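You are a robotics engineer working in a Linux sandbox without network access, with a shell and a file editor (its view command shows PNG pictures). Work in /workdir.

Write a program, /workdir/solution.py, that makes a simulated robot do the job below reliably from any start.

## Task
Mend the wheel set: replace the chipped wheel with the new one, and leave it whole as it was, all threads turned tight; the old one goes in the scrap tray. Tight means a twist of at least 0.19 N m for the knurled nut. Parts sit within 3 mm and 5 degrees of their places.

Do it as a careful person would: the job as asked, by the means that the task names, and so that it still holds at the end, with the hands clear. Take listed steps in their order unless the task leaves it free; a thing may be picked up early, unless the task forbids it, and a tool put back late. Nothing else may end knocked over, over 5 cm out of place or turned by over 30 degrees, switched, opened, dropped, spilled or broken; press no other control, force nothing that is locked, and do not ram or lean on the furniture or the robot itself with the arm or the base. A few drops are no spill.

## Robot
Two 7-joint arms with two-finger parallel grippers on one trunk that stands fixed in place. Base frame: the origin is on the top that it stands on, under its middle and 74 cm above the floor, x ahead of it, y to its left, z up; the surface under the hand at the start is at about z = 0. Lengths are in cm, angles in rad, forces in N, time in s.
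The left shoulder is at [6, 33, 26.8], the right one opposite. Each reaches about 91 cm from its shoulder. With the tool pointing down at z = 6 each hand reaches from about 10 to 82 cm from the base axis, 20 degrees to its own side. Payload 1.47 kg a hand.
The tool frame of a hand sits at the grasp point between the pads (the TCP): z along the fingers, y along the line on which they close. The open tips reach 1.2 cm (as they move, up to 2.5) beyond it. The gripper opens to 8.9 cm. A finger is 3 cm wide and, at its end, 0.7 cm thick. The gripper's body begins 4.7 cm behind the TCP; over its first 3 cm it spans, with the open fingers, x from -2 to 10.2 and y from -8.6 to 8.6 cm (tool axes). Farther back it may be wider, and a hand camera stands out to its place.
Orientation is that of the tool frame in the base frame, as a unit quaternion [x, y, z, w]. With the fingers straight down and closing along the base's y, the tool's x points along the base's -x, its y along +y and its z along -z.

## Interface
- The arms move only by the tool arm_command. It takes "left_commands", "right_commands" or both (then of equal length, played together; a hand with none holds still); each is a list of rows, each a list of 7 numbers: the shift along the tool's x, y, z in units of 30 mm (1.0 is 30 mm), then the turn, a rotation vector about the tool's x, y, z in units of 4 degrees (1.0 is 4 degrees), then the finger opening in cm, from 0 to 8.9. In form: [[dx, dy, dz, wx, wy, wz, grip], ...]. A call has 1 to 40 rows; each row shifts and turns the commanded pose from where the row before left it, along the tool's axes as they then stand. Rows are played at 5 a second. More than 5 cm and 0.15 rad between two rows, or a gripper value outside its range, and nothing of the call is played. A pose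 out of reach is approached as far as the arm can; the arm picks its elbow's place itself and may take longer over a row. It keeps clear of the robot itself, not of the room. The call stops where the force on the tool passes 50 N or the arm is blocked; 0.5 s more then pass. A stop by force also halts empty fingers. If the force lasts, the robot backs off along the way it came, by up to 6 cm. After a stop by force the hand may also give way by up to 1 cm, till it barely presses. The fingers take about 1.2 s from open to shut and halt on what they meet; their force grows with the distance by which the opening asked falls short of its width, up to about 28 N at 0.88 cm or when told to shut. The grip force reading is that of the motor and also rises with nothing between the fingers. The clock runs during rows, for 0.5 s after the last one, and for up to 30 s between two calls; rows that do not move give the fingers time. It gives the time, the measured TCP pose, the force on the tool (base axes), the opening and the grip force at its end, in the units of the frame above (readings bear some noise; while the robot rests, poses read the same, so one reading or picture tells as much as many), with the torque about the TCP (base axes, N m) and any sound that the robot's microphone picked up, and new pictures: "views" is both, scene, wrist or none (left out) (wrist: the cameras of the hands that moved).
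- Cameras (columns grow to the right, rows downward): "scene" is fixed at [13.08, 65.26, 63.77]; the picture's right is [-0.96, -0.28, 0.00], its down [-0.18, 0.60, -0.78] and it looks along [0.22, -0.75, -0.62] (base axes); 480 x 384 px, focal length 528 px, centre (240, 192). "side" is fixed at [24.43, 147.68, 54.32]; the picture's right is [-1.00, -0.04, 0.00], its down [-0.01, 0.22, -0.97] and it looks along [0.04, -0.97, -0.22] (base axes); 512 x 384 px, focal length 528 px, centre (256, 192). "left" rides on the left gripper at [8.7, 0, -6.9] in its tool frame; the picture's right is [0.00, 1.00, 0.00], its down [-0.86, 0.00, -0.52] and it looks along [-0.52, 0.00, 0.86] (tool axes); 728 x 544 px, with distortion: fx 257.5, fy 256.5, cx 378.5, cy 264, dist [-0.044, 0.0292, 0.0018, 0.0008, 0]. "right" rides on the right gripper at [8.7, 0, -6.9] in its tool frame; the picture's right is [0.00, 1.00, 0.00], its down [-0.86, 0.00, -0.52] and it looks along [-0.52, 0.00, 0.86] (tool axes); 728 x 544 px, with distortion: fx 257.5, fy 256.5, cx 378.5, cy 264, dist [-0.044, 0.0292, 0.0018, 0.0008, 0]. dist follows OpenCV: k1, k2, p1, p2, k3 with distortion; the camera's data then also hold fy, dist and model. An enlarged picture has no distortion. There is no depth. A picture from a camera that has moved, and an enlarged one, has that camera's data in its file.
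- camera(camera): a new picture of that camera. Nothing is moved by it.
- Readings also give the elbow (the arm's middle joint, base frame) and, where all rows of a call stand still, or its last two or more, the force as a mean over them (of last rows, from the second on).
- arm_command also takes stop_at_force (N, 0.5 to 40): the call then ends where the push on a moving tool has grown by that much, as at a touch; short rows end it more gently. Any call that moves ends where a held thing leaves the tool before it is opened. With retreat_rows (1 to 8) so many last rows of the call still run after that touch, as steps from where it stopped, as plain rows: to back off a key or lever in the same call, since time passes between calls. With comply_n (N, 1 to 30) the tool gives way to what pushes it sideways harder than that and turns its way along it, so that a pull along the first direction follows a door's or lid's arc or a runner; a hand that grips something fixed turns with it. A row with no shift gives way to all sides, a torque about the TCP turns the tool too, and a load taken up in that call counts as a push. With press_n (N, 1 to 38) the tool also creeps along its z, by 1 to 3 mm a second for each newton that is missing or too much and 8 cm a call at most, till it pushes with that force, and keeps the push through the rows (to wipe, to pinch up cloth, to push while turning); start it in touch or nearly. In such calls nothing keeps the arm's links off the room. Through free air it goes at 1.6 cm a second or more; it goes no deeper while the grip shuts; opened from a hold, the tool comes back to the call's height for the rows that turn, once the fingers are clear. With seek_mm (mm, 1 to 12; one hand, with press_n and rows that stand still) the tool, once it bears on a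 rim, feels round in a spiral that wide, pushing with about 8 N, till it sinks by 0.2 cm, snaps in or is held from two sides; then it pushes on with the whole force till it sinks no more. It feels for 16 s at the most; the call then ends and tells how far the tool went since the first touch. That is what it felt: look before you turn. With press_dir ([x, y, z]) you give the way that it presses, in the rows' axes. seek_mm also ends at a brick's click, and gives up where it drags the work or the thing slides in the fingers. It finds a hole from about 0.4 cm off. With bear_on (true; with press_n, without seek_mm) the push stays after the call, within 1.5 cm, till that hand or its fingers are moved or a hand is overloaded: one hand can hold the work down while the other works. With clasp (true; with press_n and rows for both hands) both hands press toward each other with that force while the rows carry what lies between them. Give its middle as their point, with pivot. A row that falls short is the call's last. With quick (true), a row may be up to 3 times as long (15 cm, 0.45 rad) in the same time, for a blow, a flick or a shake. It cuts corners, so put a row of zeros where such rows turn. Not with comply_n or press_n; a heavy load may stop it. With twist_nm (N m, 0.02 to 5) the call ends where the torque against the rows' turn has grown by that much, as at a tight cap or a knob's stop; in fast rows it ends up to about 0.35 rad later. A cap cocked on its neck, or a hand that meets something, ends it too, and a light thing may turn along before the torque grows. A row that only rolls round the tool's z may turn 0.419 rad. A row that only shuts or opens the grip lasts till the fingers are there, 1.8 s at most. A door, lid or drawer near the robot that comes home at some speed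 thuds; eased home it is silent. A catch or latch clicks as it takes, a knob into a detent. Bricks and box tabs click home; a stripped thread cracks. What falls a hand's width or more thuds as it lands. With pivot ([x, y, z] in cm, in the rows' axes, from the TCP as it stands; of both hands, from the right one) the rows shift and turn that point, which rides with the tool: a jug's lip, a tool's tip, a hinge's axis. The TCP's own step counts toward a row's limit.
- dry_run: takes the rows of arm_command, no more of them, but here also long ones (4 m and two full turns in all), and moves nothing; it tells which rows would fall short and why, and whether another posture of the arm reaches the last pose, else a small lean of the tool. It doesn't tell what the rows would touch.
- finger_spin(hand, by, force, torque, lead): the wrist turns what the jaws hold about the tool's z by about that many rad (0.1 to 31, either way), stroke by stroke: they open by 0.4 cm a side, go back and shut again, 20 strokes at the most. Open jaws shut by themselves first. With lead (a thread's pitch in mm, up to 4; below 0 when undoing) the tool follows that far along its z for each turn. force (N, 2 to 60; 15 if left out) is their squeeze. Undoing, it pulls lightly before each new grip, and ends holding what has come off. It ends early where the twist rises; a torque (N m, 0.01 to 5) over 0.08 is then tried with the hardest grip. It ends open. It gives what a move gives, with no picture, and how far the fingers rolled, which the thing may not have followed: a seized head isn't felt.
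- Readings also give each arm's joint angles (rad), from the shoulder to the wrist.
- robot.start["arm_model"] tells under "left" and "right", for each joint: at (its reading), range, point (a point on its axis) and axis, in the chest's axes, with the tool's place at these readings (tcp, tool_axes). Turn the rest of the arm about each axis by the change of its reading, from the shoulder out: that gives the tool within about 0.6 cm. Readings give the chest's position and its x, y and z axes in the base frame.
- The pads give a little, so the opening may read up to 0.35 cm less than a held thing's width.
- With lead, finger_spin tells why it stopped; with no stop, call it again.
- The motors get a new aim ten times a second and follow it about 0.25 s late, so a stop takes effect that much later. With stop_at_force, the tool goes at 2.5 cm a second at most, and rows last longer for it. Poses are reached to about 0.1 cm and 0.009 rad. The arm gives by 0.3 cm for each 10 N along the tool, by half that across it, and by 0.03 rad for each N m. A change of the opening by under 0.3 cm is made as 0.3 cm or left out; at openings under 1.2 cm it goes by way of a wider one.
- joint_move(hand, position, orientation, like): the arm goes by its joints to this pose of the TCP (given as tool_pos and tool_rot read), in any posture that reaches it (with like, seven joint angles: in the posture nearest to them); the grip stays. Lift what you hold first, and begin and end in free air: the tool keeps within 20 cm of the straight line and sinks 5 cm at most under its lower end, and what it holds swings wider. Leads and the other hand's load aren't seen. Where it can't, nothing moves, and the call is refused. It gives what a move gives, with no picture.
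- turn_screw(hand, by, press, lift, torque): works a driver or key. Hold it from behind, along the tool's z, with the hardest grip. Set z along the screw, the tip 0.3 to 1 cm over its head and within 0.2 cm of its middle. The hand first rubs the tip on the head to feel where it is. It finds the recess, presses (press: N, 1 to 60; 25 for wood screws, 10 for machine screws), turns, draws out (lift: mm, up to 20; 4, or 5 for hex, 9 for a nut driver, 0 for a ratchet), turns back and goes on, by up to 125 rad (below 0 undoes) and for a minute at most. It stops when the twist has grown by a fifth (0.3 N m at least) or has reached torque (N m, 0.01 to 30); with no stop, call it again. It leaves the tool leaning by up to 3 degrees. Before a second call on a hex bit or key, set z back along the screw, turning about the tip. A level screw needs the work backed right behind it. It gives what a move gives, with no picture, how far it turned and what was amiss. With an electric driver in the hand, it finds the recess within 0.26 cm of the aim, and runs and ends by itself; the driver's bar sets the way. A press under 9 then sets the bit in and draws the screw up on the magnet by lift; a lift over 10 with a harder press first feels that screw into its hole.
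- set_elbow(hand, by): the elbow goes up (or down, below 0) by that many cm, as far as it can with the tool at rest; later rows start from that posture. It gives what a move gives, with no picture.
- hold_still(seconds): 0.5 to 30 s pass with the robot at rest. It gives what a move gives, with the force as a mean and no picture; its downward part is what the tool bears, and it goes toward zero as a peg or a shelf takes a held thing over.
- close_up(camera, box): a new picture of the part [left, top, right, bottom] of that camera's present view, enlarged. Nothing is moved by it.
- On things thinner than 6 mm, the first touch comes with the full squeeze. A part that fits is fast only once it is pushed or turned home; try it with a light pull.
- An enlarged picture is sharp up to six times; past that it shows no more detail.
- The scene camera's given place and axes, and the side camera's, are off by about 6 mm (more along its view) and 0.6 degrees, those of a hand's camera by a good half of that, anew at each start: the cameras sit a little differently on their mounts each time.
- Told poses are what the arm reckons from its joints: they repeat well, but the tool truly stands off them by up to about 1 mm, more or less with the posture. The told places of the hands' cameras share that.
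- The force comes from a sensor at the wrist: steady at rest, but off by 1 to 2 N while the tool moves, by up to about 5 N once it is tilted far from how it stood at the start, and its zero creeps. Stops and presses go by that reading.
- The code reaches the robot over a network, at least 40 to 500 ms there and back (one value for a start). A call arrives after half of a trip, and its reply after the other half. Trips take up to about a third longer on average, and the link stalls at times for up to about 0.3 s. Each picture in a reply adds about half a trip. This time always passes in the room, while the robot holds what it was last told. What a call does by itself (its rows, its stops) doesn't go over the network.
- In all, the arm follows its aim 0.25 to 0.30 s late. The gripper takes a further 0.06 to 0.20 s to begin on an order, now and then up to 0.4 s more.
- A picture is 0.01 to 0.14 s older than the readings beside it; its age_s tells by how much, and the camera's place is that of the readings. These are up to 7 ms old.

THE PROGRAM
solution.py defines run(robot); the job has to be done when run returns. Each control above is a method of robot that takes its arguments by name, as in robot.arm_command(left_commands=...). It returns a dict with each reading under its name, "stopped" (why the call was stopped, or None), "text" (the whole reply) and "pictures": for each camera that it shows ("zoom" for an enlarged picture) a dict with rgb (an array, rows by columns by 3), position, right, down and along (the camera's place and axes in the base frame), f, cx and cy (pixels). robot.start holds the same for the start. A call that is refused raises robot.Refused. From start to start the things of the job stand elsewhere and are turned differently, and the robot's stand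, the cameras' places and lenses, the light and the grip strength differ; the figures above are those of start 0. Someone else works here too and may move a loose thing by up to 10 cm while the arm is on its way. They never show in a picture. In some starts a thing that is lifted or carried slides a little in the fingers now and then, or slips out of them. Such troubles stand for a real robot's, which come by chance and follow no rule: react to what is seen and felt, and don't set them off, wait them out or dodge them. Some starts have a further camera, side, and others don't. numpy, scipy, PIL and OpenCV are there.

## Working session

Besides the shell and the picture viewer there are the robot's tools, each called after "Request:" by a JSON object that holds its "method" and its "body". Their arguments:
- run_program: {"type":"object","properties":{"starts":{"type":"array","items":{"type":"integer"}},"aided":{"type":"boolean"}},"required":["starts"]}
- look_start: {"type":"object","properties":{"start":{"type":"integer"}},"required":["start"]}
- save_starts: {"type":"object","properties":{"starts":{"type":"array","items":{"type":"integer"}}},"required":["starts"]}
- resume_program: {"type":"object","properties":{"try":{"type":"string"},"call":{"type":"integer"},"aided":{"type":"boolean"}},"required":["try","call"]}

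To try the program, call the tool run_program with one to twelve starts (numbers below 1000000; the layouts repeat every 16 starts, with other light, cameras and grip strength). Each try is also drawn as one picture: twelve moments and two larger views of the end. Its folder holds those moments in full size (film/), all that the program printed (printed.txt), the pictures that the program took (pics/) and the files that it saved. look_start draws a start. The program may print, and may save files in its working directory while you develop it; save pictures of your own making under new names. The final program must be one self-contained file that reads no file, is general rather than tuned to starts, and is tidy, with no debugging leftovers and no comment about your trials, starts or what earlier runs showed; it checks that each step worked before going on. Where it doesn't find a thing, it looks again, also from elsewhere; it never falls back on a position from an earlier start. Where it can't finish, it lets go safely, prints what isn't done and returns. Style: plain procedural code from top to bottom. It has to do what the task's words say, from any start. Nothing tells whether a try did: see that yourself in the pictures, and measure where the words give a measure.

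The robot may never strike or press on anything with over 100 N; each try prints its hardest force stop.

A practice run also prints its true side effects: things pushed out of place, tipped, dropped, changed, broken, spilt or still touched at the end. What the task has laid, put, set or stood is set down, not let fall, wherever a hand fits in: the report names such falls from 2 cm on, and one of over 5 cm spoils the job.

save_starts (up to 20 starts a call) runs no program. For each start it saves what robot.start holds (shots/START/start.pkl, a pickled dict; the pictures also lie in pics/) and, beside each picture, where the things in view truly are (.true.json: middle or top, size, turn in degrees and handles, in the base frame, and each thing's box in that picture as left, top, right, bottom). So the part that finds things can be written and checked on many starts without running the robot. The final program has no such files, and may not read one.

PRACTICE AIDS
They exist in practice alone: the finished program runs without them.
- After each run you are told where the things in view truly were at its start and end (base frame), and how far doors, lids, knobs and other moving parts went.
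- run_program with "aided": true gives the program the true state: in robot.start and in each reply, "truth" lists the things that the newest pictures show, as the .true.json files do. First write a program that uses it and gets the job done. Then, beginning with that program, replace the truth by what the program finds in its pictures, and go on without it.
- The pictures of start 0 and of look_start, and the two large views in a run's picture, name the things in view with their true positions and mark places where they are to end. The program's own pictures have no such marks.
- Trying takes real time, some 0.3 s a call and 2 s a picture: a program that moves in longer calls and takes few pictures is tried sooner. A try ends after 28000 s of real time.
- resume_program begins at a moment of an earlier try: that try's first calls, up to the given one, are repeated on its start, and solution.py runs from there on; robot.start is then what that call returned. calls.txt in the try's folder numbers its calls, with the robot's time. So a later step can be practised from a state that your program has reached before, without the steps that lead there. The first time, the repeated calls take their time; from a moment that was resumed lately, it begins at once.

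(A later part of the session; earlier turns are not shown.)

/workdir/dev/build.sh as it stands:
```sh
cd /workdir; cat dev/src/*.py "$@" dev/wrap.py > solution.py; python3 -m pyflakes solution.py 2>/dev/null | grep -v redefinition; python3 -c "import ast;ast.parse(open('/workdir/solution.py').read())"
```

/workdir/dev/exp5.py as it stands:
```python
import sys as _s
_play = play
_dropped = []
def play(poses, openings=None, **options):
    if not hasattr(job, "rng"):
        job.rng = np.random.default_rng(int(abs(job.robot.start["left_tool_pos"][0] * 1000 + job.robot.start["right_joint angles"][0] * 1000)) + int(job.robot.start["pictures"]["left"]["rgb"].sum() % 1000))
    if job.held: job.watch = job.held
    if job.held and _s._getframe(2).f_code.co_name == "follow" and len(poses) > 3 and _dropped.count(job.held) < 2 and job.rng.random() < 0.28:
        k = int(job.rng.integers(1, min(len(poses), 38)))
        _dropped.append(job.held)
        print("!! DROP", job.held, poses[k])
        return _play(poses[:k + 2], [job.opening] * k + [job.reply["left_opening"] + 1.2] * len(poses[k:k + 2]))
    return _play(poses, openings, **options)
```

```bash
cd /workdir; cat dev/src/5*.py
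```

```text
# ---------------------------------------------------------------- getting to know the bench

def map_points(z, cells=np.s_[:, :]):
    return np.stack([MAP_X[cells], MAP_Y[cells], np.full(MAP_X[cells].shape, float(z))], axis=-1)


def map_distance(point):
    return np.hypot(MAP_X - point[0], MAP_Y - point[1])


def tint(rgb):
    """Colour apart from brightness, as the logarithms of red and of blue against green."""
    return np.log((rgb[..., [0, 2]] + 6) / (rgb[..., 1:2] + 6))


def has_hue(rgb, hue, spread, saturation):
    hsv = cv2.cvtColor((rgb / 255).astype(np.float32).reshape(-1, 1, 3), cv2.COLOR_RGB2HSV).reshape(rgb.shape)
    return ((np.abs((hsv[..., 0] - hue + 180) % 360 - 180) < spread)
            & (hsv[..., 1] > saturation) & (hsv[..., 2] > 0.06))


def is_bench(rgb):
    """Lights and shadows weaken or deepen the bench's tint but keep its direction."""
    colour = tint(rgb)
    share = colour @ job.bench_tint / (job.bench_tint @ job.bench_tint)
    stray = np.linalg.norm(colour - share[..., None] * job.bench_tint, axis=-1)
    return (share > 0.33) & (share < 2.2) & (stray < 0.13) & (rgb.max(axis=-1) > 35)


def learn_bench(views):
    """The bench's tint is the prevailing one in front of the robot."""
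    points = map_points(0)[map_distance((20, 0)) < 25]
    colours = np.vstack([tint(sample(view.rgb, project(view, points[in_sight(view, points, 0.3)])))
                         for view in views])
    job.bench_tint = np.median(colours, axis=0)
    for _ in range(3):
        near = np.linalg.norm(colours - job.bench_tint, axis=1)
        job.bench_tint = np.median(colours[near < np.median(near)], axis=0)


def share_of(views, points, test):
    """The share of the visible points whose colour passes a test."""
    hits = [test(sample(view.rgb, project(view, points)))[in_sight(view, points)] for view in views]
    return np.concatenate(hits).sum() / max(sum(map(len, hits)), 1)


def find_spindle(views):
    """An orange cap, high over a green plate that has bare bench around it."""
    def orange(rgb):
        return has_hue(rgb, 20, 14, 0.45)

    def green(rgb):
        return has_hue(rgb, 145, 40, 0.15)

    cap_height = PARTS["cap"].seat + 1.0
    best, best_score = None, 0.08
    for view in views:
        mask = cv2.morphologyEx(orange(view.rgb).astype(np.uint8), cv2.MORPH_OPEN, np.ones((3, 3)))
        _, _, stats, middles = cv2.connectedComponentsWithStats(mask)
        for area, middle in zip(stats[1:, cv2.CC_STAT_AREA], middles[1:]):
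            foot = on_plane(view, middle, cap_height) * [1, 1, 0]
            if 40 < area < 2500:
                score = (share_of(views, ring(foot + cap_height * UP, [0.3]), orange) ** 2
                         * share_of(views, ring(foot + 1.2 * UP, [3.6, 4.1]), green)
                         * share_of(views, ring(foot, [9, 10]), is_bench))
                if score > best_score:
                    best, best_score = foot, score
    return best


def tray_frame(tray, x, y):
    """Coordinates along the tray's sides, for a tray given as (x, y, turn)."""
    cos, sin = np.cos(tray[2]), np.sin(tray[2])
    return cos * (x - tray[0]) + sin * (y - tray[1]), cos * (y - tray[1]) - sin * (x - tray[0])


def tray_distance(tray, x, y):
    """How far outside the tray's rim a point is; below zero inside."""
    a, b = tray_frame(tray, x, y)
    return np.maximum(np.abs(a) - TRAY_HALF[0], np.abs(b) - TRAY_HALF[1])


def find_tray(views):
    """The dark red rectangle of the tray's size with bench around it, as (x, y, turn), or None."""
    points = map_points(TRAY_RIM - 0.8)
    evidence, counts = np.zeros(MAP_X.shape, np.float32), np.zeros(MAP_X.shape, np.float32)
    for view in views:
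        seen = in_sight(view, points, 0.3)
        if job.held:
            place = held_place()
            seen &= ~behind_cylinder(view.position - place, points - place, radius_of(job.held) + 0.3, 0, 2)
        red = has_hue(sample(view.rgb, project(view, points)), 355, 20, 0.22)
        evidence += seen * np.where(red, 1, -1)
        counts += seen
    evidence, seen = evidence / np.maximum(counts, 1), np.minimum(counts, 1)
    x, y = np.meshgrid(*[np.arange(-13, 13.01, CELL)] * 2, indexing="ij")
    best, best_score = None, 0.6
    for turn in np.radians(np.arange(-90, 90, 5)):
        outside = tray_distance((0, 0, turn), x, y)
        inner, border = [cv2.filter2D(evidence, -1, zone / zone.sum())
                         / np.maximum(cv2.filter2D(seen, -1, zone / zone.sum()), 0.4)
                         for zone in (outside < 0, (outside > 0.5) & (outside < 3))]
        scores = (inner - border) / 2
        cell = np.unravel_index(scores.argmax(), scores.shape)
        if scores[cell] > best_score:
            best, best_score = np.array([MAP_X[cell], MAP_Y[cell], turn]), scores[cell]
    print("   tray", best, "score %.2f" % best_score)  # DEV
    return best


def map_clutter(views):
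    """Heights to keep over whatever is neither bare bench nor a thing of the job.

    Such things are taken to rise steeply from their edges and on behind them, as the propped leaflet does.
    """
    points = map_points(0)
    bare, covered = np.zeros(MAP_X.shape, bool), np.zeros(MAP_X.shape, bool)
    for view in views:
        eye, around = view.position - job.spindle, points - job.spindle
        seen = (in_sight(view, points, 0.4) & ~behind_cylinder(eye, around, 3.2, 2, 11)
                & ~behind_cylinder(eye, around, 2.3, 11, 16.3))
        bench = is_bench(sample(cv2.GaussianBlur(view.rgb, (0, 0), 1.2), project(view, points)))
        bare |= seen & bench
        covered |= seen & ~bench
    others = tray_distance(job.tray, MAP_X, MAP_Y) > 2.5
    for name, place in job.lying.items():
        others &= map_distance(place) > radius_of(name) + 1.2
    sure, likely = [ndimage.binary_opening(mask & others, np.ones((4, 4))) for mask in (~bare, ~bare | covered)]
    taken = ndimage.binary_propagation(sure, mask=likely)
    heights = np.minimum(2 + 1.6 * CELL * ndimage.distance_transform_edt(taken), 28) * taken
    ahead = taken & (MAP_X > job.spindle[0] + 8.5)
    behind = CELL * np.cumsum(ahead, axis=0) > 3
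    heights = np.maximum(heights, np.minimum(5 + 1.5 * CELL * np.cumsum(behind, axis=0), 28) * behind)
    heights[map_distance(job.spindle) < 8.5] = (PLATE_TOP + 0.2) * taken[map_distance(job.spindle) < 8.5]
    heights[(MAP_X < 8) & (np.abs(MAP_Y) < 5.5)] = 10.5
    heights[(MAP_X < 2) & (np.abs(MAP_Y) < 2.5)] = 45
    for foot in job.shoulder.values():
        heights[map_distance(foot) < 7.9] = 30
    job.clutter = heights.astype(np.float32)


def sight_cap(view, guess, spread):
    """The cap's middle in the camera's own axes, or None."""
    steps = np.arange(-spread, spread, 0.08)
    places = guess + np.stack(np.meshgrid(steps, steps, [0.0]), axis=-1).reshape(-1, 3)
    place, _ = best_place(view, "cap", places, 4)
    fit = fit_outline(view, "cap", place, [1, 1, 1, 0, 0])
    return (fit.place + to_middle("cap") - view.position) @ view.axes if fit.support > 0.6 else None


def solve_camera(sightings):
    """Find the spindle and the errors of the camera's mount and lens from views of the cap."""
    middle = PARTS["cap"].seat + height_of("cap") / 2

    def misses(unknown):
        cap, shift, turn, scale = unknown[:3], unknown[3:6], unknown[6:9], 1 + unknown[9]
        out = [shift / 0.4, turn / 0.006, [unknown[9] / 0.01, (cap[2] - middle) / 0.1]]
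        for view, seen in sightings:
            local = ((cap - view.position) @ view.axes - shift) @ Rotation.from_rotvec(turn).as_matrix()
            out += [(local[:2] / local[2] * scale * seen[2] - seen[:2]) / 0.025,
                    [(local[2] / scale - seen[2]) / (0.005 * seen[2])]]
        return np.concatenate(out)

    fit = optimize.least_squares(misses, [*job.spindle[:2], middle] + [0] * 7, loss="soft_l1")
    if np.median(np.abs(fit.fun)) > 1.5:
        raise Trouble("the views of the cap do not agree")
    job.spindle = fit.x[:3] * [1, 1, 0]
    job.camera_shift, job.focal_scale = fit.x[3:6], 1 + fit.x[9]
    job.camera_turn = Rotation.from_rotvec(fit.x[6:9]).as_matrix()


def calibrate():
    """Look at the cap from all round, since the camera sits a little off its told place."""
    guess = job.spindle + PARTS["cap"].seat * UP
    outward = bearing("left", guess)
    poses = [job.pose] + [np.array([*guess[:2], 21, outward + turn, 0]) for turn in (150, 75, -10)]
    poses += [grip_pose("new wheel", guess + 3 * UP, outward + turn, 45) for turn in (-35, -80)]
    sightings = []
    for pose in poses:
        if pose is poses[0] or travel(pose):
            view = close_view(guess + UP, 2.4)
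            seen = sight_cap(view, guess, 1.3)
            if seen is not None:
                sightings.append((view, seen))
    if len(sightings) < 4:
        raise Trouble("the cap on the spindle could not be made out")
    solve_camera(sightings)


def fly_to(pose):
    """Go to a high pose over the top of everything, for want of a map."""
    route = [at_height(job.pose, max(job.pose[2], pose[2])), pose]
    return in_reach(*route) and follow(route)


def overview(go):
    """Pictures of the bench from high up, each with the opening of the fingers."""
    return [(job.robot.camera(camera="left")["pictures"]["left"], job.reply["left_opening"])
            for pose in OVERVIEWS if go(pose)]


def survey():
    """Find the wheel set, the tray and the new wheel, and map what else stands on the bench."""
    pictures = overview(fly_to)
    views = [make_view(*picture) for picture in pictures]
    learn_bench(views)
    job.spindle, job.tray = find_spindle(views), find_tray(views)
    if job.spindle is None or job.tray is None:
        raise Trouble("the wheel set or the scrap tray was not found")
    job.mounted = [name for name in reversed(PARTS) if name != "new wheel"]
    map_clutter(views)
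    calibrate()
    job.first_views = [make_view(*picture) for picture in pictures]
    for place in spot_part("new wheel", job.first_views, 0.4, 1):
        job.lying["new wheel"], job.axis["new wheel"] = place, UP
    map_clutter(job.first_views)


# ---------------------------------------------------------------- finding parts

def square(middle, half, step, first=(1, 0, 0), second=(0, 1, 0)):
    steps = np.arange(-half, half + 1e-6, step)
    return (middle + steps[:, None, None] * np.array(first) + steps[:, None] * np.array(second)).reshape(-1, 3)


def has_colours(view, name, place, axis=UP):
    """Whether the colours on its face suit this part better than any of its size, or the one it sits on."""
    def signature(colours):
        colours = np.array(colours, float)
        light = np.log(colours.mean(axis=1) + 6)
        return np.concatenate([tint(colours).ravel(), light - light.mean()])

    if name == "cap":
        return share_of([view], ring(place + to_middle(name), [0.5]), lambda rgb: has_hue(rgb, 20, 16, 0.4)) > 0.5
    if not PARTS[name].colours or tilt_of(axis) > 15:
        return True
    top = place + height_of(name) * UP
    seen = signature([np.median(sample(view.rgb, project(view, ring(top, [radius]))), axis=0)
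                      for radius, _ in PARTS[name].colours])
    count = len(PARTS[name].colours)
    rivals = {other: signature([rgb for _, rgb in part.colours[-count:]]) for other, part in PARTS.items()
              if len(part.colours) >= count
              and (radius_of(other) == radius_of(name) or abs(part.seat + height_of(other) - PARTS[name].seat) < 0.1)}
    return name == min(rivals, key=lambda other: np.linalg.norm(rivals[other] - seen))


def lies(name, tilts, spacing):
    """Directions in which a part's axis may point, at these tilts and about so many degrees apart."""
    return [axis for tilt in np.radians([tilt for tilt in tilts if tilt <= 90 or name in ONE_WAY_UP])
            for axis in ring(np.cos(tilt) * UP, [np.sin(tilt)], max(int(360 * np.sin(tilt) / spacing), 1))]


def best_few(found, count):
    """Of (score, place) pairs, the places with the highest scores that are not next to a better one."""
    found = sorted(found, key=lambda hit: -hit[0])
    print("   ranked", [(round(float(s), 2), p.round(1).tolist()) for k, (s, p) in enumerate(found) if all(np.linalg.norm(p - o) > 2 for _, o in found[:k])][:count])  # DEV
    return [place for k, (_, place) in enumerate(found)
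            if all(np.linalg.norm(place - other) > 2 for _, other in found[:k])][:count]


def room_for(name):
    """The cells of the map where a lost part may have got to."""
    region = (job.clutter < 8) & (map_distance(job.spindle) < 48)
    for other, place in job.lying.items():
        region &= map_distance(place) > radius_of(other) + radius_of(name) - 0.8
    return region


def spot_part(name, views, least, count):
    """Places in wide pictures that look like a part lying flat, the likeliest first."""
    found, region = [], room_for(name)
    for view, i, j in product(views, range(0, region.shape[0], 20), range(0, region.shape[1], 20)):
        tile = np.s_[i:i + 20, j:j + 20]
        if not region[tile].any():
            continue
        place, score = best_place(view, name, map_points(0, tile)[region[tile]], 1.0)
        if score > 0.25:
            place, score = best_place(view, name, square(place, 0.2, 0.05), 1.0)
        if (score > least and has_colours(view, name, place)
                and in_sight(view, ring(place, [radius_of(name)])).mean() > 0.7
                and share_of([view], ring(place, [radius_of(name) + 1.5]), is_bench) > 0.3):
            found.append((score, place))
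    return best_few(found, count)


def spot_changes(name, pairs, count):
    """Places of a part's size that have changed between earlier and present views, the clearest first."""
    points = map_points(1.0)
    known = [(place, radius_of(other), height_of(other) + rest_height(other, job.axis[other]))
             for other, place in job.lying.items()] + [(job.spindle + 2.8 * UP, 2.8, 10)]
    known += [(job.spindle + 12 * UP, 1.8, 4)]
    change, counts = np.zeros(MAP_X.shape, np.float32), np.zeros(MAP_X.shape, np.float32)
    for before, now in pairs:
        seen = in_sight(before, points, 0.4) & in_sight(now, points, 0.4)
        for place, radius, height in known:
            seen &= ~behind_cylinder(now.position - place, map_points(0) - place, radius + 0.4, -0.5, height + 0.3)
        old, new = [np.log(sample(cv2.GaussianBlur(view.rgb, (0, 0), 0.7), project(view, points)) + 12)
                    for view in (before, now)]
        shade = ndimage.median_filter((new - old).mean(axis=-1)[::4, ::4], 11)
        new -= cv2.resize(shade, MAP_X.shape[::-1])[..., None]
        near = np.ones((5, 5))
        beyond = np.maximum(new - cv2.dilate(old, near), cv2.erode(old, near) - new).max(axis=-1)
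        change += seen * np.clip(beyond - 0.05, 0, 0.3)
        counts += seen
    change /= np.maximum(counts, 1)
    size = radius_of(name) / CELL
    scores = (cv2.GaussianBlur(change, (0, 0), 0.7 * size) - cv2.GaussianBlur(change, (0, 0), 2 * size)) * room_for(name)
    peaks = (scores > 0.01) & (scores == ndimage.maximum_filter(scores, 9))
    return best_few(list(zip(scores[peaks], map_points(0)[peaks])), count)


def floors_at(place):
    """The heights of what a part may lie on at a place."""
    if tray_distance(job.tray, *place[:2]) < 0:
        return [TRAY_FLOOR]
    return [0, PLATE_TOP] if np.linalg.norm((place - job.spindle)[:2]) < 7 else [0]


def first_guesses(view, name, guess, axes):
    """For each way to lie, the best place near a guess, the likeliest first."""
    guesses = []
    for axis, floor in product(axes, floors_at(guess)):
        half = to_middle(name)
        near = on_plane(view, project(view, guess + half), floor + rest_height(name, axis) + half[2]) - half
        guesses.append((*best_place(view, name, square(near, 1.5, 0.1), 4, axis), axis))
    return [(place, axis) for place, _, axis in sorted(guesses, key=lambda entry: -entry[1])]


def see_lie(view, name, guess):
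    """The fit that explains an enlarged picture best: flat either way up, or else tilted in any way."""
    flat = max([fit_outline(view, name, place, [1, 1, 0.1 * (axis[2] < 0), 0, 0], axis)
                for place, axis in first_guesses(view, name, guess, lies(name, (0, 180), 25))],
               key=lambda fit: fit.evidence)
    if flat.support > 0.8:
        return flat
    fits = [flat]
    for tilt in (25, 58, 90, 122, 155):
        for place, axis in first_guesses(view, name, guess, lies(name, [tilt], 22))[:4]:
            fit = fit_outline(view, name, place, [1, 1, 0.3, 0.3, 0.3], axis)
            fit = fit_outline(view, name, fit.place, [1, 1, 0.3, 0.3, 0.3], fit.axis)
            fit.evidence -= 1.5
            if 14 < tilt_of(fit.axis) < 166 or flat.support < 0.6:
                fits.append(fit)
    return max(fits, key=lambda fit: fit.evidence)


def inspect(name, guess):
    """See from close by how a part lies near a guess, and note it.  False if it is not there."""
    view = close_view(guess + to_middle(name), radius_of(name) + 2.2)
    fit = see_lie(view, name, guess)
    print("   inspect", name, fit.place, "axis", fit.axis, "ev %.1f" % fit.evidence, "support %.2f" % fit.support, has_colours(view, name, fit.place, fit.axis))  # DEV
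    if fit.support < 0.5 or fit.evidence < 1.5 * radius_of(name) or not has_colours(view, name, fit.place, fit.axis):
        return False
    job.lying[name] = fit.place
    job.axis[name] = -fit.axis if fit.axis[2] < 0 and name not in ONE_WAY_UP else fit.axis
    return True


def look_closer(name, guess):
    """Bring the camera over a place and inspect it."""
    points, heights = hand_points(job.opening), keep_out(1.0)
    poses = [np.array([*guess[:2], z, heading, lean]) for z, lean in product((7.5, 12, 19), (0, 45))
             for heading in headings(guess, lean)[:9]]
    return any(is_clear(pose, points, heights) and travel(pose) for pose in poses) and inspect(name, guess)


def likely_places(name):
    """Places where a lost part may be: first as seen from here, then from high up."""
    yield from spot_part(name, [full_view()], 0.55, 1)
    views = [make_view(*picture) for picture in overview(travel)]
    alike = spot_part(name, views, 0.4, 4)
    pairs = [(before, now) for before, now in product(job.first_views, views)
             if np.linalg.norm(before.position - now.position) < 1]
    changed = spot_changes(name, pairs, 5)
    yield from [place for place in alike if any(np.linalg.norm(place - other) < 1.5 for other in changed)]
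    yield from changed + alike


def search(name):
    """Look for a part that is not where it was."""
    job.lying.pop(name, None)
    job.opening, tried = WIDE_OPEN, []
    for place in likely_places(name):
        if all(np.linalg.norm(place - other) > 1.5 for other in tried):
            tried.append(place)
            if look_closer(name, place):
                return
    raise Trouble(f"the {name} was not found")


def height_on_spindle(name):
    """How high a part sits on the spindle under the hand, or None if it is not there."""
    seat, rest = PARTS[name].seat, PARTS[name].seat + STANDS_PROUD.get(name, 0)
    for low, high, least in ((seat - 0.3, rest + 0.5, 0.45), (rest + 0.5, SPINDLE_TOP + 0.1, 0.7)):
        view = close_view(job.spindle + (high + height_of(name)) * UP, radius_of(name) + 1.5)
        place, _ = best_place(view, name, job.spindle + np.arange(low, high, 0.05)[:, None] * UP, 4)
        fit = fit_outline(view, name, place, [0.1, 0.1, 0.1, 0, 0])
        print("   onspindle", name, fit.place, "off", fit.place - job.spindle - seat * UP, "support %.2f" % fit.support, has_colours(view, name, fit.place))  # DEV
        if fit.support > least and has_colours(view, name, fit.place):
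            return fit.place[2]
    return None


def gauge():
    """Measure how the held part sits in the fingers.  False if it has slid too far to be fitted."""
    if job.askew:
        return False
    name, axes = job.held, tool_now()[1]
    view = close_view(held_place() + to_middle(name), radius_of(name) + 1.2)
    guess = view.tool + view.tool_axes @ job.offset
    place, _ = best_place(view, name, square(guess, 1.4, 0.06, axes[:, 0], axes[:, 2]), 4)
    fit = fit_outline(view, name, place, [0.3, 0.3, 0.3, 0.05, 0])
    print("   gauge", name, "shift", (fit.place - guess) @ axes, "world", fit.place - guess, "pitch %.1f support %.2f" % (tilt_of(fit.axis), fit.support))  # DEV
    if fit.support > 0.45:
        job.offset = (fit.place - view.tool) @ view.tool_axes
    usual = -grip_pose(name, np.zeros(3), 0, job.level)[:3] @ axes_of([0, 0, 0, 0, job.level])
    return fit.support > 0.45 and tilt_of(fit.axis) < 6 and np.linalg.norm(job.offset - usual) < 0.7
```

```bash
cd /workdir; cat dev/src/60*.py dev/src/70*.py
```

```text
# ---------------------------------------------------------------- planning

def keep_out(margin, skip=None, floor=0.0):
    """The height that the hand must stay over, for each cell of the map; what is under floor is left out."""
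    heights = job.clutter.copy()
    outside = tray_distance(job.tray, MAP_X, MAP_Y)
    discs = [(job.spindle, SPINDLE_RADIUS, SPINDLE_TOP), (job.spindle, 2.3, PARTS["new wheel"].seat)]
    discs += [(job.spindle, radius_of(name), PARTS[name].seat + height_of(name) + 0.2) for name in job.mounted]
    discs += [(place, radius_of(name), place[2] + height_of(name) + rest_height(name, job.axis[name]))
              for name, place in job.lying.items() if name != skip]
    for middle, radius, top in discs:
        heights = np.maximum(heights, top * (map_distance(middle) < radius + 0.1))
    heights = np.maximum(heights, TRAY_RIM * (np.abs(outside + 0.3) < 0.6))
    heights = (heights * (heights > floor)).astype(np.float32)
    size = 2 * int(round(margin / CELL)) + 1
    heights = cv2.dilate(heights, cv2.getStructuringElement(cv2.MORPH_ELLIPSE, (size, size)))
    return np.where(heights > 0, heights + margin, 0)


def height_at(heights, points):
    i = np.clip(np.round((points[..., 0] - MAP_X[0, 0]) / CELL).astype(int), 0, heights.shape[0] - 1)
    j = np.clip(np.round((points[..., 1] - MAP_Y[0, 0]) / CELL).astype(int), 0, heights.shape[1] - 1)
    return heights[i, j]


def fill_box(low, high, step):
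    sides = [np.linspace(a, b, int(np.ceil((b - a) / step)) + 1) for a, b in zip(low, high)]
    return np.stack(np.meshgrid(*sides), axis=-1).reshape(-1, 3)


def hand_points(opening):
    """Points that fill the fingers, the body, the camera and the wrist, in the tool frame."""
    rear = [((-3.8, -4.9, -15), (3.8, 4.9, -10)), ((-5.6, -1.7, -12), (-3, 1.7, -8)),
            ((7.6, -1.7, -10), (10.9, 1.7, -6.4)), ((3.5, -0.7, -12.6), (8, 0.7, -9.5)),
            ((-4.5, -4.5, -21), (4.5, 4.5, -15)), ((-5.5, -5.5, -29), (5.5, 5.5, -22))]
    return np.vstack([fill_box(low, high, 1.0) for low, high in hand_boxes(opening)]
                     + [fill_box(low, high, 1.5) for low, high in rear])


def overlap(pose, points, heights):
    """How much the hand, and the wrist joint that stands out toward the elbow, reach under the heights."""
    axes = axes_of(pose)
    wrist = pose[:3] - WRIST_LENGTH * axes[:, 2]
    to_elbow = (job.shoulder["left"] + 25 * UP - wrist) * np.sign(job.reply["left_joint angles"][5] + 0.4)
    to_elbow -= (to_elbow @ axes[:, 2]) * axes[:, 2]
    joint = wrist + 7.6 * to_elbow / np.linalg.norm(to_elbow) + fill_box([-5, -5, -6], [5, 5, -6], 2)
    world = np.vstack([pose[:3] + points @ axes.T, joint])
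    return np.maximum(height_at(heights, world) - world[:, 2], 0).sum()


def is_clear(pose, points, heights):
    return overlap(pose, points, heights) == 0


def route_to(target):
    """Up, across and down to a pose, as directly as is clear of everything; None if there is no way."""
    points = hand_points(max(job.reply["left_opening"], job.opening))
    if job.held:
        level = axes_of([0, 0, 0, 0, job.level])
        points = np.vstack([points, job.offset + ring(np.zeros(3), [0.5, radius_of(job.held)]) @ level])
    heights = np.maximum(keep_out(1.0), 1.5)
    stops = [job.pose, target]
    turns = [pose[3] - bearing("left", pose) for pose in stops]
    if turns[0] * turns[1] < 0:    # a leaning hand that swings past the arm's own line winds the arm up
        stops[1:1] = [np.array([*pose[:4], min(pose[4], 10)]) for pose in stops]
    for z in np.arange(min(job.pose[2], target[2]), 40, 1.0):
        legs = [at_height(pose, max(z, pose[2])) for pose in stops]
        if all(is_clear(pose, points, heights)
               for a, b in zip(legs, legs[1:]) for pose in [a] + waypoints(a, b, 1.5)):
            return legs + [target]
    return None


def travel(target, onward=None):
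    """Take the hand to a pose through free air, if it and the pose after it are in reach."""
    route = route_to(target)
    return route is not None and in_reach(*route, *([] if onward is None else [onward])) and follow(route)


def headings(place, lean):
    """Headings worth trying at a place, the handiest first."""
    if lean > 20:
        turns = (-35, -55, -75, -95, -45, -65, -20, 25, 45, -115, 65, 85, 35, 55, 75, -135)
    else:
        turns = (0, 30, -30, 60, -60, 90, -90, 120, -120, 150, -150, 170)
    return bearing("left", place) + np.array(turns)


def taking_pose(name, heading, lean):
    place, axis = job.lying[name], job.axis[name]
    if tilt_of(axis) < 8:
        return grip_pose(name, place, heading, lean)
    return askew_pose(name, place, axis, heading, lean)


def ways_to_take(name, lean):
    """Groups of (heading, lean) with which a lying part may be taken, the most useful group first.

    A tilted part is best taken along its axis.  It can be turned upright the further, the more
    its top points the way of the heading and the less the hand leans.  Taken in any other way
    it can at least be moved to a place with more room.
    """
    place, axis = job.lying[name], job.axis[name]
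    tilt = tilt_of(axis)
    leans = (lean, 45, 25, 12, 0, LEAST_LEAN) if tilt < 8 else (LEAST_LEAN, 0, 12, 25, 45)
    any_way = [[(heading, angle) for heading in headings(place, angle)] for angle in dict.fromkeys(leans)]
    if tilt < 8 or tilt > 172:
        return any_way
    outward = bearing("left", place)
    toward, away = outward + (np.degrees(np.arctan2(axis[1], axis[0])) + [180, 0] - outward) % 360 - 180
    across = [(heading + 90 - outward + 180) % 360 - 180 + outward for heading in (toward, away)]
    return ([[(toward, angle)] for angle in ((LEAST_LEAN, 0) if tilt > 100 else (0, LEAST_LEAN))]
            + [[(away, angle), (toward, angle)] for angle in (0, 12, 25, 45)]
            + [list(product(across, (0, 25, LEAST_LEAN, 45)))] + any_way)


def grip_poses(name, lean):
    """Poses that can take a lying part: those with room to spare, then those that may brush something low."""
    points = hand_points(open_width(name))
    floor = job.lying[name][2] - rest_height(name, job.axis[name]) + 0.6
    maps, tight = [keep_out(margin, name, floor) for margin in (1.25, 0.75, 0.25)], []
    for ways in ways_to_take(name, lean):
        poses = [taking_pose(name, *way) for way in ways]
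        for heights in maps:
            clear = [is_clear(pose, points, heights) for pose in poses]
            yield from [pose for pose, free in zip(poses, clear) if free]
            poses = [pose for pose, free in zip(poses, clear) if not free]
        tight += poses
    tall = keep_out(0.25, name, TRAY_RIM + 0.1)
    yield from sorted([pose for pose in tight if is_clear(pose, points, tall)],
                      key=lambda pose: overlap(pose, points, maps[-1]))


def free_spots(name, lean, next_lean):
    """Places on the bare bench, near the spindle first, with a heading to set a part down there.

    Each leaves room to take the part again with the next lean.
    """
    points, heights = hand_points(open_width(name)), keep_out(1.25)
    room = CELL * ndimage.distance_transform_edt((keep_out(0) == 0) & (tray_distance(job.tray, MAP_X, MAP_Y) > 0))
    spots = square(job.spindle, 40, 1.0)
    spots = spots[(height_at(room, spots) > radius_of(name) + 1.8) & (spots[:, 0] > job.shoulder["left"][0])]
    if "new wheel" in job.lying:
        spots = spots[np.linalg.norm(spots - job.lying["new wheel"], axis=1) > radius_of(name) + 7.5]
    left, right, base = [np.linalg.norm((spots - foot)[:, :2], axis=1) for foot in (*job.shoulder.values(), 0)]
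    crowding = np.maximum([23 - right, 28 - left, 16 - base, left - 68], 0).sum(axis=0)
    refused = []
    for spot in spots[np.argsort(np.linalg.norm(spots - job.spindle, axis=1) + 2 * crowding)]:
        if any(np.linalg.norm(spot - other) < 3 for other in refused):
            continue
        now, later = [[heading for heading in headings(spot, angle)[:4]
                       if is_clear(grip_pose(name, spot, heading, angle), points, heights)]
                      for angle in (lean, next_lean)]
        if job.askew:
            now = [heading for heading in now
                   if is_clear(grip_pose(name, spot, heading + 180 * (lean < 0), LEAST_LEAN), points, heights)]
        if now and later and (lean == next_lean or in_reach(
                *(route_to(grip_pose(name, spot + 3 * UP, later[0], next_lean)) or []),
                grip_pose(name, spot, later[0], next_lean))):
            for heading in now[:2]:
                yield spot, heading
        if now and later:
            refused.append(spot)


# ---------------------------------------------------------------- taking and putting

def feel_down(z, limit):
    """Go straight down to a little past a height, the last part slowly, and stop at a touch."""
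    near = at_height(job.pose, min(z + 0.6, job.pose[2]))
    return not play(waypoints(job.pose, near, 0.4) + waypoints(near, at_height(near, z - 0.7), 0.15),
                    stop_at_force=limit)


def rise(by, step=1.5):
    move(at_height(job.pose, job.pose[2] + by), step=step)


def take_hold(name, place, axis=UP):
    """Shut the fingers on a part.  False, with the fingers open again, if it is not between them."""
    job.askew = tilt_of(axis) >= 8
    set_fingers(0.0)
    if not grips(name):
        set_fingers(open_width(name))
        return False
    tool, axes = tool_now()
    job.held, job.level, job.offset = name, job.pose[4], (place - tool) @ axes
    if job.askew:
        plan_turn((place + to_middle(name) - tool) @ axes, axis @ axes)
    return True


def plan_turn(middle, axis):
    """Arrange to set the held part down turned as far upright as the hand can lean.

    Its middle and axis are given in the tool frame.
    """
    if abs(axis[1]) < 0.3:
        upright = (np.degrees(np.arctan2(axis[0], -axis[2])) + 150) % 360 - 150
        job.level = float(np.clip(upright, LEAST_LEAN, MOST_LEAN))
    turned = axes_of([0, 0, 0, 0, job.level])
    foot = turned @ middle - to_middle(job.held) - rest_height(job.held, turned @ axis) * UP
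    foot[2] = min(foot[2], (hand_points(job.reply["left_opening"]) @ turned[2]).min())
    job.offset = foot @ turned


def let_go():
    name, job.held = job.held, None
    set_fingers(open_width(name))


def carrying_pose(place, heading):
    """The pose that brings the held part, upright, to a place."""
    pose = np.array([*place, heading, job.level], float)
    pose[:3] -= axes_of(pose) @ job.offset
    return pose


def held_place():
    tool, axes = tool_now()
    return tool + axes @ job.offset


def pick_up(name, lean):
    """Take a lying part, with the given lean if that can be done."""
    refused = []
    for _ in range(8):
        if name not in job.lying:
            search(name)
        guess, axis = job.lying[name], job.axis[name]
        job.opening = open_width(name)
        pose = next((pose for pose in grip_poses(name, lean)
                     if all(np.abs(pose - other).max() > 4 for other in refused)
                     and travel(at_height(pose, pose[2] + 4), pose)), None)
        if pose is None:
            raise Trouble(f"the hand cannot get at the {name}")
        if not inspect(name, guess):
            search(name)
        elif np.linalg.norm(job.lying[name] - guess) < 0.7 and job.axis[name] @ axis > 0.97:
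            pose = taking_pose(name, *pose[3:])
            move(at_height(pose, pose[2] + 2.5))
            if not move(pose, step=0.4, stop_at_force=5):
                rise(0.2)
            if job.pose[2] > pose[2] + 0.6:
                refused.append(pose)
            elif take_hold(name, job.lying[name], job.axis[name]):
                del job.lying[name]
                return rise(2.5)
            rise(4)
    raise Trouble(f"the {name} could not be picked up")


def set_down(spot, heading):
    """Stand the held part on a spot.  False, still holding it, if that cannot be done."""
    name, pose = job.held, carrying_pose(spot, heading)
    if not travel(at_height(pose, pose[2] + 3.2), pose):
        return False
    sits_well = gauge()
    feel_down(carrying_pose(spot, heading)[2], 4)
    print("   set_down", name, held_place())  # DEV
    if held_place()[2] > spot[2] + (0.5 if sits_well else 1.1):
        job.clutter[map_distance(spot) < radius_of(name) + 1] = 3
        rise(2)
        return False
    job.lying[name], job.axis[name] = np.array([*held_place()[:2], spot[2]]), UP
    let_go()
    rise(4)
    inspect(name, job.lying[name])
    return True


def put_aside(next_lean):
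    """Stand the held part on a free spot of the bench."""
    name = job.held
    for tries, (spot, heading) in enumerate(free_spots(name, job.level, next_lean)):
        if set_down(spot, heading):
            return
        if tries > 80:
            break
    raise Trouble(f"there is no room to set the {name} down")


def fetch(name, lean):
    """End up holding a part upright with this lean, turning it over or moving it first if need be."""
    for _ in range(8):
        pick_up(name, lean)
        if job.level == lean and not job.askew:
            return
        put_aside(lean)
    raise Trouble(f"the {name} could not be taken the right way up")


def locate_tray():
    """Look for the tray from where the hand is, then from high up."""
    tray = find_tray([full_view()])
    if tray is None:
        tray = find_tray([make_view(*picture) for picture in overview(travel)])
    if tray is None:
        raise Trouble("the scrap tray was not found")
    job.tray = tray


def put_in_tray():
    """Stand the held part in the middle of the tray.  False if the hand cannot get there."""
    name = job.held
    for _ in range(4):
        spot = np.array([*job.tray[:2], TRAY_FLOOR])
        points, heights = hand_points(open_width(name)), keep_out(0.5)
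        heading = next((heading for heading in headings(spot, job.level)
                        if is_clear(carrying_pose(spot, heading), points, heights)
                        and travel(carrying_pose(spot + 5 * UP, heading), carrying_pose(spot, heading))), None)
        if heading is None:
            return False
        locate_tray()
        if np.linalg.norm(job.tray[:2] - spot[:2]) < 2 and set_down(spot, heading):
            job.scrapped = True
            return True
    return False
```

```bash
cd /workdir; cat dev/src/75*.py dev/src/80*.py dev/src/90*.py dev/wrap.py
```

```text
# ---------------------------------------------------------------- on the spindle

def spindle_heading(name):
    """A heading with which the hand reaches a part's seat, and from which it is now above it."""
    lean, seat = PARTS[name].lean, job.spindle + PARTS[name].seat * UP
    above = job.spindle + (SPINDLE_TOP + (1.2 if job.held else 2.0)) * UP
    heights = keep_out(0.25, floor=2) * (map_distance(job.spindle) > 3.5)
    for heading in headings(seat, lean):
        high, low = [carrying_pose(place, heading) if job.held else grip_pose(name, place, heading, lean)
                     for place in (above, seat)]
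        if is_clear(low, hand_points(open_width(name)), heights) and travel(high, low):
            return heading
    raise Trouble(f"the hand cannot reach the {name}'s place on the spindle")


def look_on_spindle(name):
    """Go over the spindle with open fingers and see how high a part sits there, if at all."""
    job.opening = open_width(name)
    spindle_heading(name)
    height = height_on_spindle(name)
    if height is None:
        rise(1.5)
        height = height_on_spindle(name)
    return height


def grip_on_spindle(name):
    height = look_on_spindle(name)
    if height is None:
        raise Trouble(f"the {name} is not on the spindle")
    seat = PARTS[name].seat
    place = job.spindle + (height if height > seat + 0.5 else seat) * UP
    if not (move(grip_pose(name, place, *job.pose[3:]), step=0.5, stop_at_force=6) and take_hold(name, place)):
        raise Trouble(f"the {name} could not be gripped on the spindle")


def lift_off():
    """Draw the held part up off the spindle."""
    name = job.held
    top = job.pose[2] + SPINDLE_TOP + 1.2 - held_place()[2]
    if not move(at_height(job.pose, top), step=0.5, stop_at_force=15):
        raise Trouble(f"the {name} binds on the spindle")
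    job.mounted.remove(name)
    gauge()  # DEV


def work_down(rest):
    """Lower the held part along the spindle, yielding sideways where it binds.  True once it rests."""
    free = force()
    for limit in (6, 8, 8, 11, 11, 14, 14):
        feel_down(job.pose[2] + rest - held_place()[2], limit)
        print("   work_down", job.held, "over rest %.2f" % (held_place()[2] - rest), force() - free)  # DEV
        if held_place()[2] > rest + 0.35:
            gauge()
        if held_place()[2] < rest + 0.35:
            return held_place()[2] > rest - 0.6
        if held_place()[2] > SPINDLE_TOP - 0.2:
            break
        move(job.pose + [*(0.015 * (force() - free)[:2]), 0.3, 0, 0])
    return False


def slide_on():
    """Bring the held part over the spindle and down onto what is there.  False if it will not go."""
    name = job.held
    heading = spindle_heading(name)
    for nudge in [(0, 0), (0, 0), (0.15, 0), (-0.15, 0), (0, 0.15), (0, -0.15)]:
        if not gauge():
            break
        move(carrying_pose([*(job.spindle[:2] + nudge), SPINDLE_TOP + 0.9], heading))
        if work_down(PARTS[name].seat + STANDS_PROUD.get(name, 0)):
            return True
        move(carrying_pose(job.spindle + (SPINDLE_TOP + 1.2) * UP, heading), step=0.5)
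    return False


def stroke_ends(z):
    """The headings between which the hand can turn on the spindle, the lower one first."""
    here = job.pose[3] - np.degrees(job.reply["left_joint angles"][6])
    ends = []
    for side in (-1, 1):
        for turn in range(160, -61, -10):
            end = np.array([*job.spindle[:2], z, here + side * turn, 0])
            if in_reach(at_height(job.pose, z), end):
                ends.append(end[3] - side * 5)
                break
    if len(ends) < 2 or ends[1] - ends[0] < 60:
        raise Trouble("there is no room to turn the nut")
    return ends


def spin(start, heading, climb=0.0):
    """Poses that only roll the hand from a pose to a heading, rising by climb."""
    end = np.array([start[0], start[1], start[2] + climb, heading, 0])
    return list(np.linspace(start, end, int(abs(heading - start[3]) / 23.5) + 2)[1:])


def regrip(z, heading):
    """Let go of the nut, swing back and take it again at a height.  Gives the idle force and twist."""
    job.held = None
    start = np.array([*job.spindle[:2], job.pose[2], job.pose[3], 0])
    play([job.pose, start] + spin(start, heading, z - start[2]), open_width("nut") - 0.5)
    idle = force()[2], twist()
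    if not take_hold("nut", job.spindle + (z - grip_pose("nut", np.zeros(3), 0, 0)[2]) * UP):
        raise Trouble("the nut could not be gripped again")
    return idle


def unscrew_nut():
    """Turn the held nut up its thread, stroke by stroke, until it follows a light pull."""
    z = job.pose[2]
    first, last = stroke_ends(z)
    climb = THREAD_PITCH * (last - first) / 360
    while z < grip_pose("nut", SPINDLE_TOP * UP, 0, 0)[2]:
        idle_force, _ = regrip(z, first)
        z += climb
        poses = spin(job.pose, last, climb)
        if not play(poses + [at_height(poses[-1], z + 0.35)] * 4):
            last = job.pose[3] - 10
        elif force()[2] > idle_force - 3:
            return
        else:
            play([poses[-1]])
    raise Trouble("the nut does not come off")


def tighten(z, heading):
    """Turn the seated nut on in small steps.  Gives the greatest twist that was reached."""
    _, idle_twist = regrip(z, heading)
    most = 0.0
    for _ in range(25):
        move(job.pose - [0, 0, 0, 2, 0])
        most = max(most, twist() - idle_twist)
        if most >= WELL_TIGHT:
            break
    return most


def screw_down_nut():
    """Run the nut down its thread until it bears on the flange, then turn it tight."""
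    grip_on_spindle("nut")
    z, home = job.pose[2], grip_pose("nut", PARTS["nut"].seat * UP, 0, 0)[2]
    first, last = stroke_ends(z)
    sink = THREAD_PITCH * (last - first) / 360
    for _ in range(int(2.5 * STANDS_PROUD["nut"] / sink)):
        regrip(z, last)
        z = max(z - sink, home)
        pressed = at_height(job.pose, job.pose[2] - 0.15)
        if play([pressed] + spin(pressed, first, z - job.pose[2]), twist_nm=0.1):
            continue
        gauge()
        if held_place()[2] < PARTS["nut"].seat + 0.25:
            most = tighten(home, (first + last) / 2 + 25)
            print("   twist", most)  # DEV
            if most < TIGHT + 0.04:
                continue
            return let_go()
        z = job.pose[2]
        play(spin(job.pose, min(job.pose[3] + 180, last), THREAD_PITCH / 2))
    raise Trouble("the nut does not come tight")


def press_cap():
    """Push the cap down with the shut finger tips until it clicks."""
    top = PARTS["cap"].seat + 1.7 + tip_reach(0)
    set_fingers(0.0)
    move(np.array([*job.spindle[:2], top + 0.8, job.pose[3], 0]))
    idle_force = force()[2]
    feel_down(top, 3)
    while not job.clicked and force()[2] - idle_force < 36 and job.pose[2] > top - 3:
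        move(at_height(job.pose, job.pose[2] - 0.2))
    move(at_height(job.pose, top + 2))
    if not job.clicked:
        raise Trouble("the cap does not click home")


# ---------------------------------------------------------------- the job

def begin(robot):
    job.robot, job.reply = robot, robot.start
    chest = np.array(robot.start["chest position"])
    job.shoulder = {hand: chest + robot.start["arm_model"][hand]["point"][0] for hand in ("left", "right")}
    point, axes = job.aim = tool_now()
    heading = np.degrees(np.arctan2(axes[1, 0], axes[0, 0]))
    job.pose = np.array([*point, (heading + 250) % 360 - 250, np.degrees(np.arccos(-axes[2, 2]))])
    job.opening, job.held, job.clicked, job.scrapped = WIDE_OPEN, None, False, False
    job.mounted, job.lying, job.axis = [], {}, {}
    picture = robot.start["pictures"]["left"]
    job.mount_place = (picture["position"] - point) @ axes
    job.mount_axes = axes.T @ np.column_stack([picture["right"], picture["down"], picture["along"]])
    job.camera_shift, job.camera_turn, job.focal_scale = np.zeros(3), np.eye(3), 1.0


def release():
    """Empty the hand: let go of a part that is on the spindle or has slipped out, else set it down."""
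    if not job.held:
        return
    place = held_place()
    if grips(job.held) and (np.linalg.norm((place - job.spindle)[:2]) > 1 or place[2] > SPINDLE_TOP - 0.5):
        put_aside(PARTS[job.held].lean)
    else:
        let_go()


def recover(name):
    """After a step has gone wrong, find out where its part is now."""
    last, gripped = held_place() if job.held else job.lying.get(name, job.spindle), job.held and grips(job.held)
    release()
    job.mounted = [other for other in job.mounted if other != name]
    if gripped and name in job.lying:
        return
    job.robot.hold_still(seconds=1.5)
    if np.linalg.norm((last - job.spindle)[:2]) < 4 and look_on_spindle(name) is not None:
        job.mounted.append(name)
    else:
        move(at_height(job.pose, max(job.pose[2], 12)))
        search(name)


def is_in_the_way(name):
    place = job.lying[name]
    return np.linalg.norm((place - job.spindle)[:2]) < 8 or tray_distance(job.tray, *place[:2]) < 0


def take_off(name):
    """Take a part off the spindle and stand it on the bench, or in the tray if it is the old wheel."""
    if name in job.mounted:
        grip_on_spindle(name)
        if name == "cap":
            rise(1.5, step=0.15)
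        if name == "nut":
            unscrew_nut()
        lift_off()
        if name != "chipped wheel" or not put_in_tray():
            put_aside(0 if name == "chipped wheel" else PARTS[name].lean)
    elif name != "chipped wheel" and is_in_the_way(name):
        pick_up(name, PARTS[name].lean)
        put_aside(PARTS[name].lean)


def scrap(name):
    """See to it that the old wheel has been set down in the tray and lies flat there."""
    for _ in range(4):
        locate_tray()
        if (tray_distance(job.tray, *job.lying[name][:2]) < 1 - radius_of(name) and tilt_of(job.axis[name]) < 8
                and (job.scrapped or next(grip_poses(name, 0), None) is None)):
            return
        fetch(name, 0)
        if not put_in_tray():
            put_aside(0)
    raise Trouble(f"the {name} could not be put in the tray")


def sits_right(name):
    height = look_on_spindle(name)
    return height is not None and height < PARTS[name].seat + STANDS_PROUD.get(name, 0) + 0.6


def put_on(name):
    """Put a part from the bench on the spindle, and see that it sits there."""
    if name in job.mounted and not sits_right(name):
        take_off(name)
    if name not in job.mounted:
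        fetch(name, PARTS[name].lean)
        job.clicked = False
        if not slide_on():
            raise Trouble(f"the {name} does not go on the spindle")
        let_go()
        job.mounted.append(name)
        if not sits_right(name):
            raise Trouble(f"the {name} does not go down to its seat")
    if name == "nut":
        screw_down_nut()
    if name == "cap":
        press_cap()


def persist(step, name):
    """Do a step, and take it up again from wherever its part is when something goes wrong."""
    for attempt in range(6):
        try:
            if attempt:
                recover(name)
            return step(name)
        except Trouble as trouble:
            print("   trouble", trouble)  # DEV
            reason = str(trouble)
    raise Trouble(reason)


def stand_clear():
    """Set down whatever is still held and take the hand up, clear of the work."""
    release()
    move(at_height(job.pose, max(job.pose[2], 30)))


def run(robot):
    begin(robot)
    order = [name for name in PARTS if name != "new wheel"]
    steps = [(take_off, name) for name in order] + [(scrap, "chipped wheel")]
    steps += [(put_on, name) for name in reversed(PARTS) if name != "chipped wheel"]
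    try:
        park_right_arm()
        survey()
        print('spindle', job.spindle, 'tray', job.tray, job.lying, job.camera_shift, job.focal_scale)  # DEV
        while steps:
            print("==", steps[0][0].__name__, steps[0][1])  # DEV
            persist(*steps[0])
            steps.pop(0)
    except (Trouble, robot.Refused) as trouble:
        print(f"Stopped: {trouble}.")
        print("Not done:", ", ".join(f"{step.__name__.replace('_', ' ')} the {name}" for step, name in steps))
    try:
        stand_clear()
    except (Trouble, robot.Refused) as trouble:
        print(f"The hand could not be taken clear: {trouble}.")


# ======================= development logging only
import sys as _sys, pickle as _pickle, builtins as _b
np.set_printoptions(precision=2, suppress=True, linewidth=200)
_log = open('log.txt', 'w', buffering=1)
def print(*a):
    _b.print(*a, file=_log)
    if str(a[0]).startswith(('Stopped', 'The hand', '!!')): _b.print(*a)
class _Log:
    def __init__(s, robot):
        s._r = robot; s.start = robot.start; s.Refused = robot.Refused; s.n = 0
    def __getattr__(s, name):
        fn = getattr(s._r, name)
        def call(**kw):
            r = fn(**kw); s.n += 1
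            f = _sys._getframe(1); names = []
            while f and f.f_code.co_name != 'run':
                names.append(f.f_code.co_name); f = f.f_back
            tag = '<'.join([n for n in names if n not in ('play', 'move', 'persist', '<listcomp>', '<genexpr>', '<lambda>')][:3])
            if name == 'dry_run':
                if 'every row is in reach' not in r['text']: print('#', s.n, 'dry NO', tag, r['text'][:130].replace('\n', ' '))
            elif name in ('camera', 'close_up'):
                print('#', s.n, name, tag)
                for th in r.get('truth') or []:
                    if name == 'close_up' and getattr(job, 'watch', '?') in th['name']: print('   TRUE', th['name'], th.get('centre'), 'tilt', th.get('tilt'), 'yaw', th.get('yaw'), th.get('foot_top_z'))
            else:
                t = r['text']
                extra = [l[:150] for l in t.split('\n') if l.startswith('heard') or 'reach' in l or (name == 'set_elbow' and ':' not in l[:25])]
                st = (r['stopped'] or '').replace('(left hand)', '')
                if 'as much as was asked' in st: st = 'TOUCH' + st[14:18]
                elif st: print('!!', s.n, tag, job.held, st[:100])
                R = Rotation.from_quat(r['left_tool_rot']).as_matrix()
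                print('#', s.n, tag if name == 'arm_command' else name, 't%.0f' % r['clock'], r['left_tool_pos'], 'az%.0f/%.0f' % (np.degrees(np.arctan2(R[1, 0], R[0, 0])), np.degrees(np.arccos(np.clip(-R[2, 2], -1, 1)))), 'F', r['left_force'], 'Tz', r['left_ft_torque'][2], 'o', r['left_opening'], r['left_gripper_force'], 'q', np.round(r['left_joint angles'], 1), 'e', np.round(r['left_elbow']).astype(int), st[:200], extra or '')
                if name == 'arm_command':
                    try: _pickle.dump({k: v for k, v in vars(job).items() if k not in ('robot', 'reply')}, open('state.pkl', 'wb'))
                    except Exception as e: print('nopickle', e)
            return r
        return call
_run = run
def run(robot):
    _run(_Log(robot))
```

```bash
cd /workdir; sh dev/build.sh dev/exp5.py; wc -l solution.py; cat dev/lg.sh dev/stat.py dev/ed.py
```

```text
1585 solution.py
# usage: lg.sh run from to
awk -v a=$2 -v b=$3 '/^# [0-9]+/{n=$2} n>=a && n<=b' /workdir/runs/$1/log.txt | grep -v 'close_up\|^!!' | sed 's/ q \[.*\] e \[[^]]*\]//' | cut -c1-${4:-190}
import sys, re, glob
for f in sorted(glob.glob(f'/workdir/runs/{sys.argv[1]}_*/log.txt')):
    L = open(f).read().split('\n'); out = []; n = 0
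    for l in L:
        if l.startswith('# '): n = l.split()[1]
        m = re.match(r'\s+gauge (.*) shift \[(.*?)\].*pitch (\S+) support (\S+)', l)
        if m:
            s = [float(v) for v in m.group(2).split()]
            if max(map(abs, s)) > 0.28 or abs(float(m.group(3))) > 4.5 or float(m.group(4)) < 0.65: out.append(f'{n} gauge {m.group(1)} {s} p{m.group(3)} s{m.group(4)}')
        m = re.match(r'\s+(inspect|onspindle) ([a-z ]+) \[.*support (\S+) (\w+)', l)
        if m and (float(m.group(3)) < 0.7 or m.group(4) != 'True'): out.append(f'{n} {m.group(1)} {m.group(2)} s{m.group(3)} {m.group(4)}')
        if 'twist' in l[:10]: out.append(l.strip()[:10])
        if 'snap' in l: out.append('snap')
        if l.startswith('   trouble'): out.append(f'{n} {l.strip()}')
    print(f.split('/')[-2], '; '.join(out))
def sub(f, a, b):
    s = open('/workdir/dev/src/'+f).read()
    assert s.count(a) == 1, (f, a, s.count(a))
    open('/workdir/dev/src/'+f, 'w').write(s.replace(a, b))
def between(f, a, b, new):
    s = open('/workdir/dev/src/'+f).read()
    i = s.index(a); j = s.index(b, i + 1) if b else len(s)
    open('/workdir/dev/src/'+f, 'w').write(s[:i] + new + s[j:])
```

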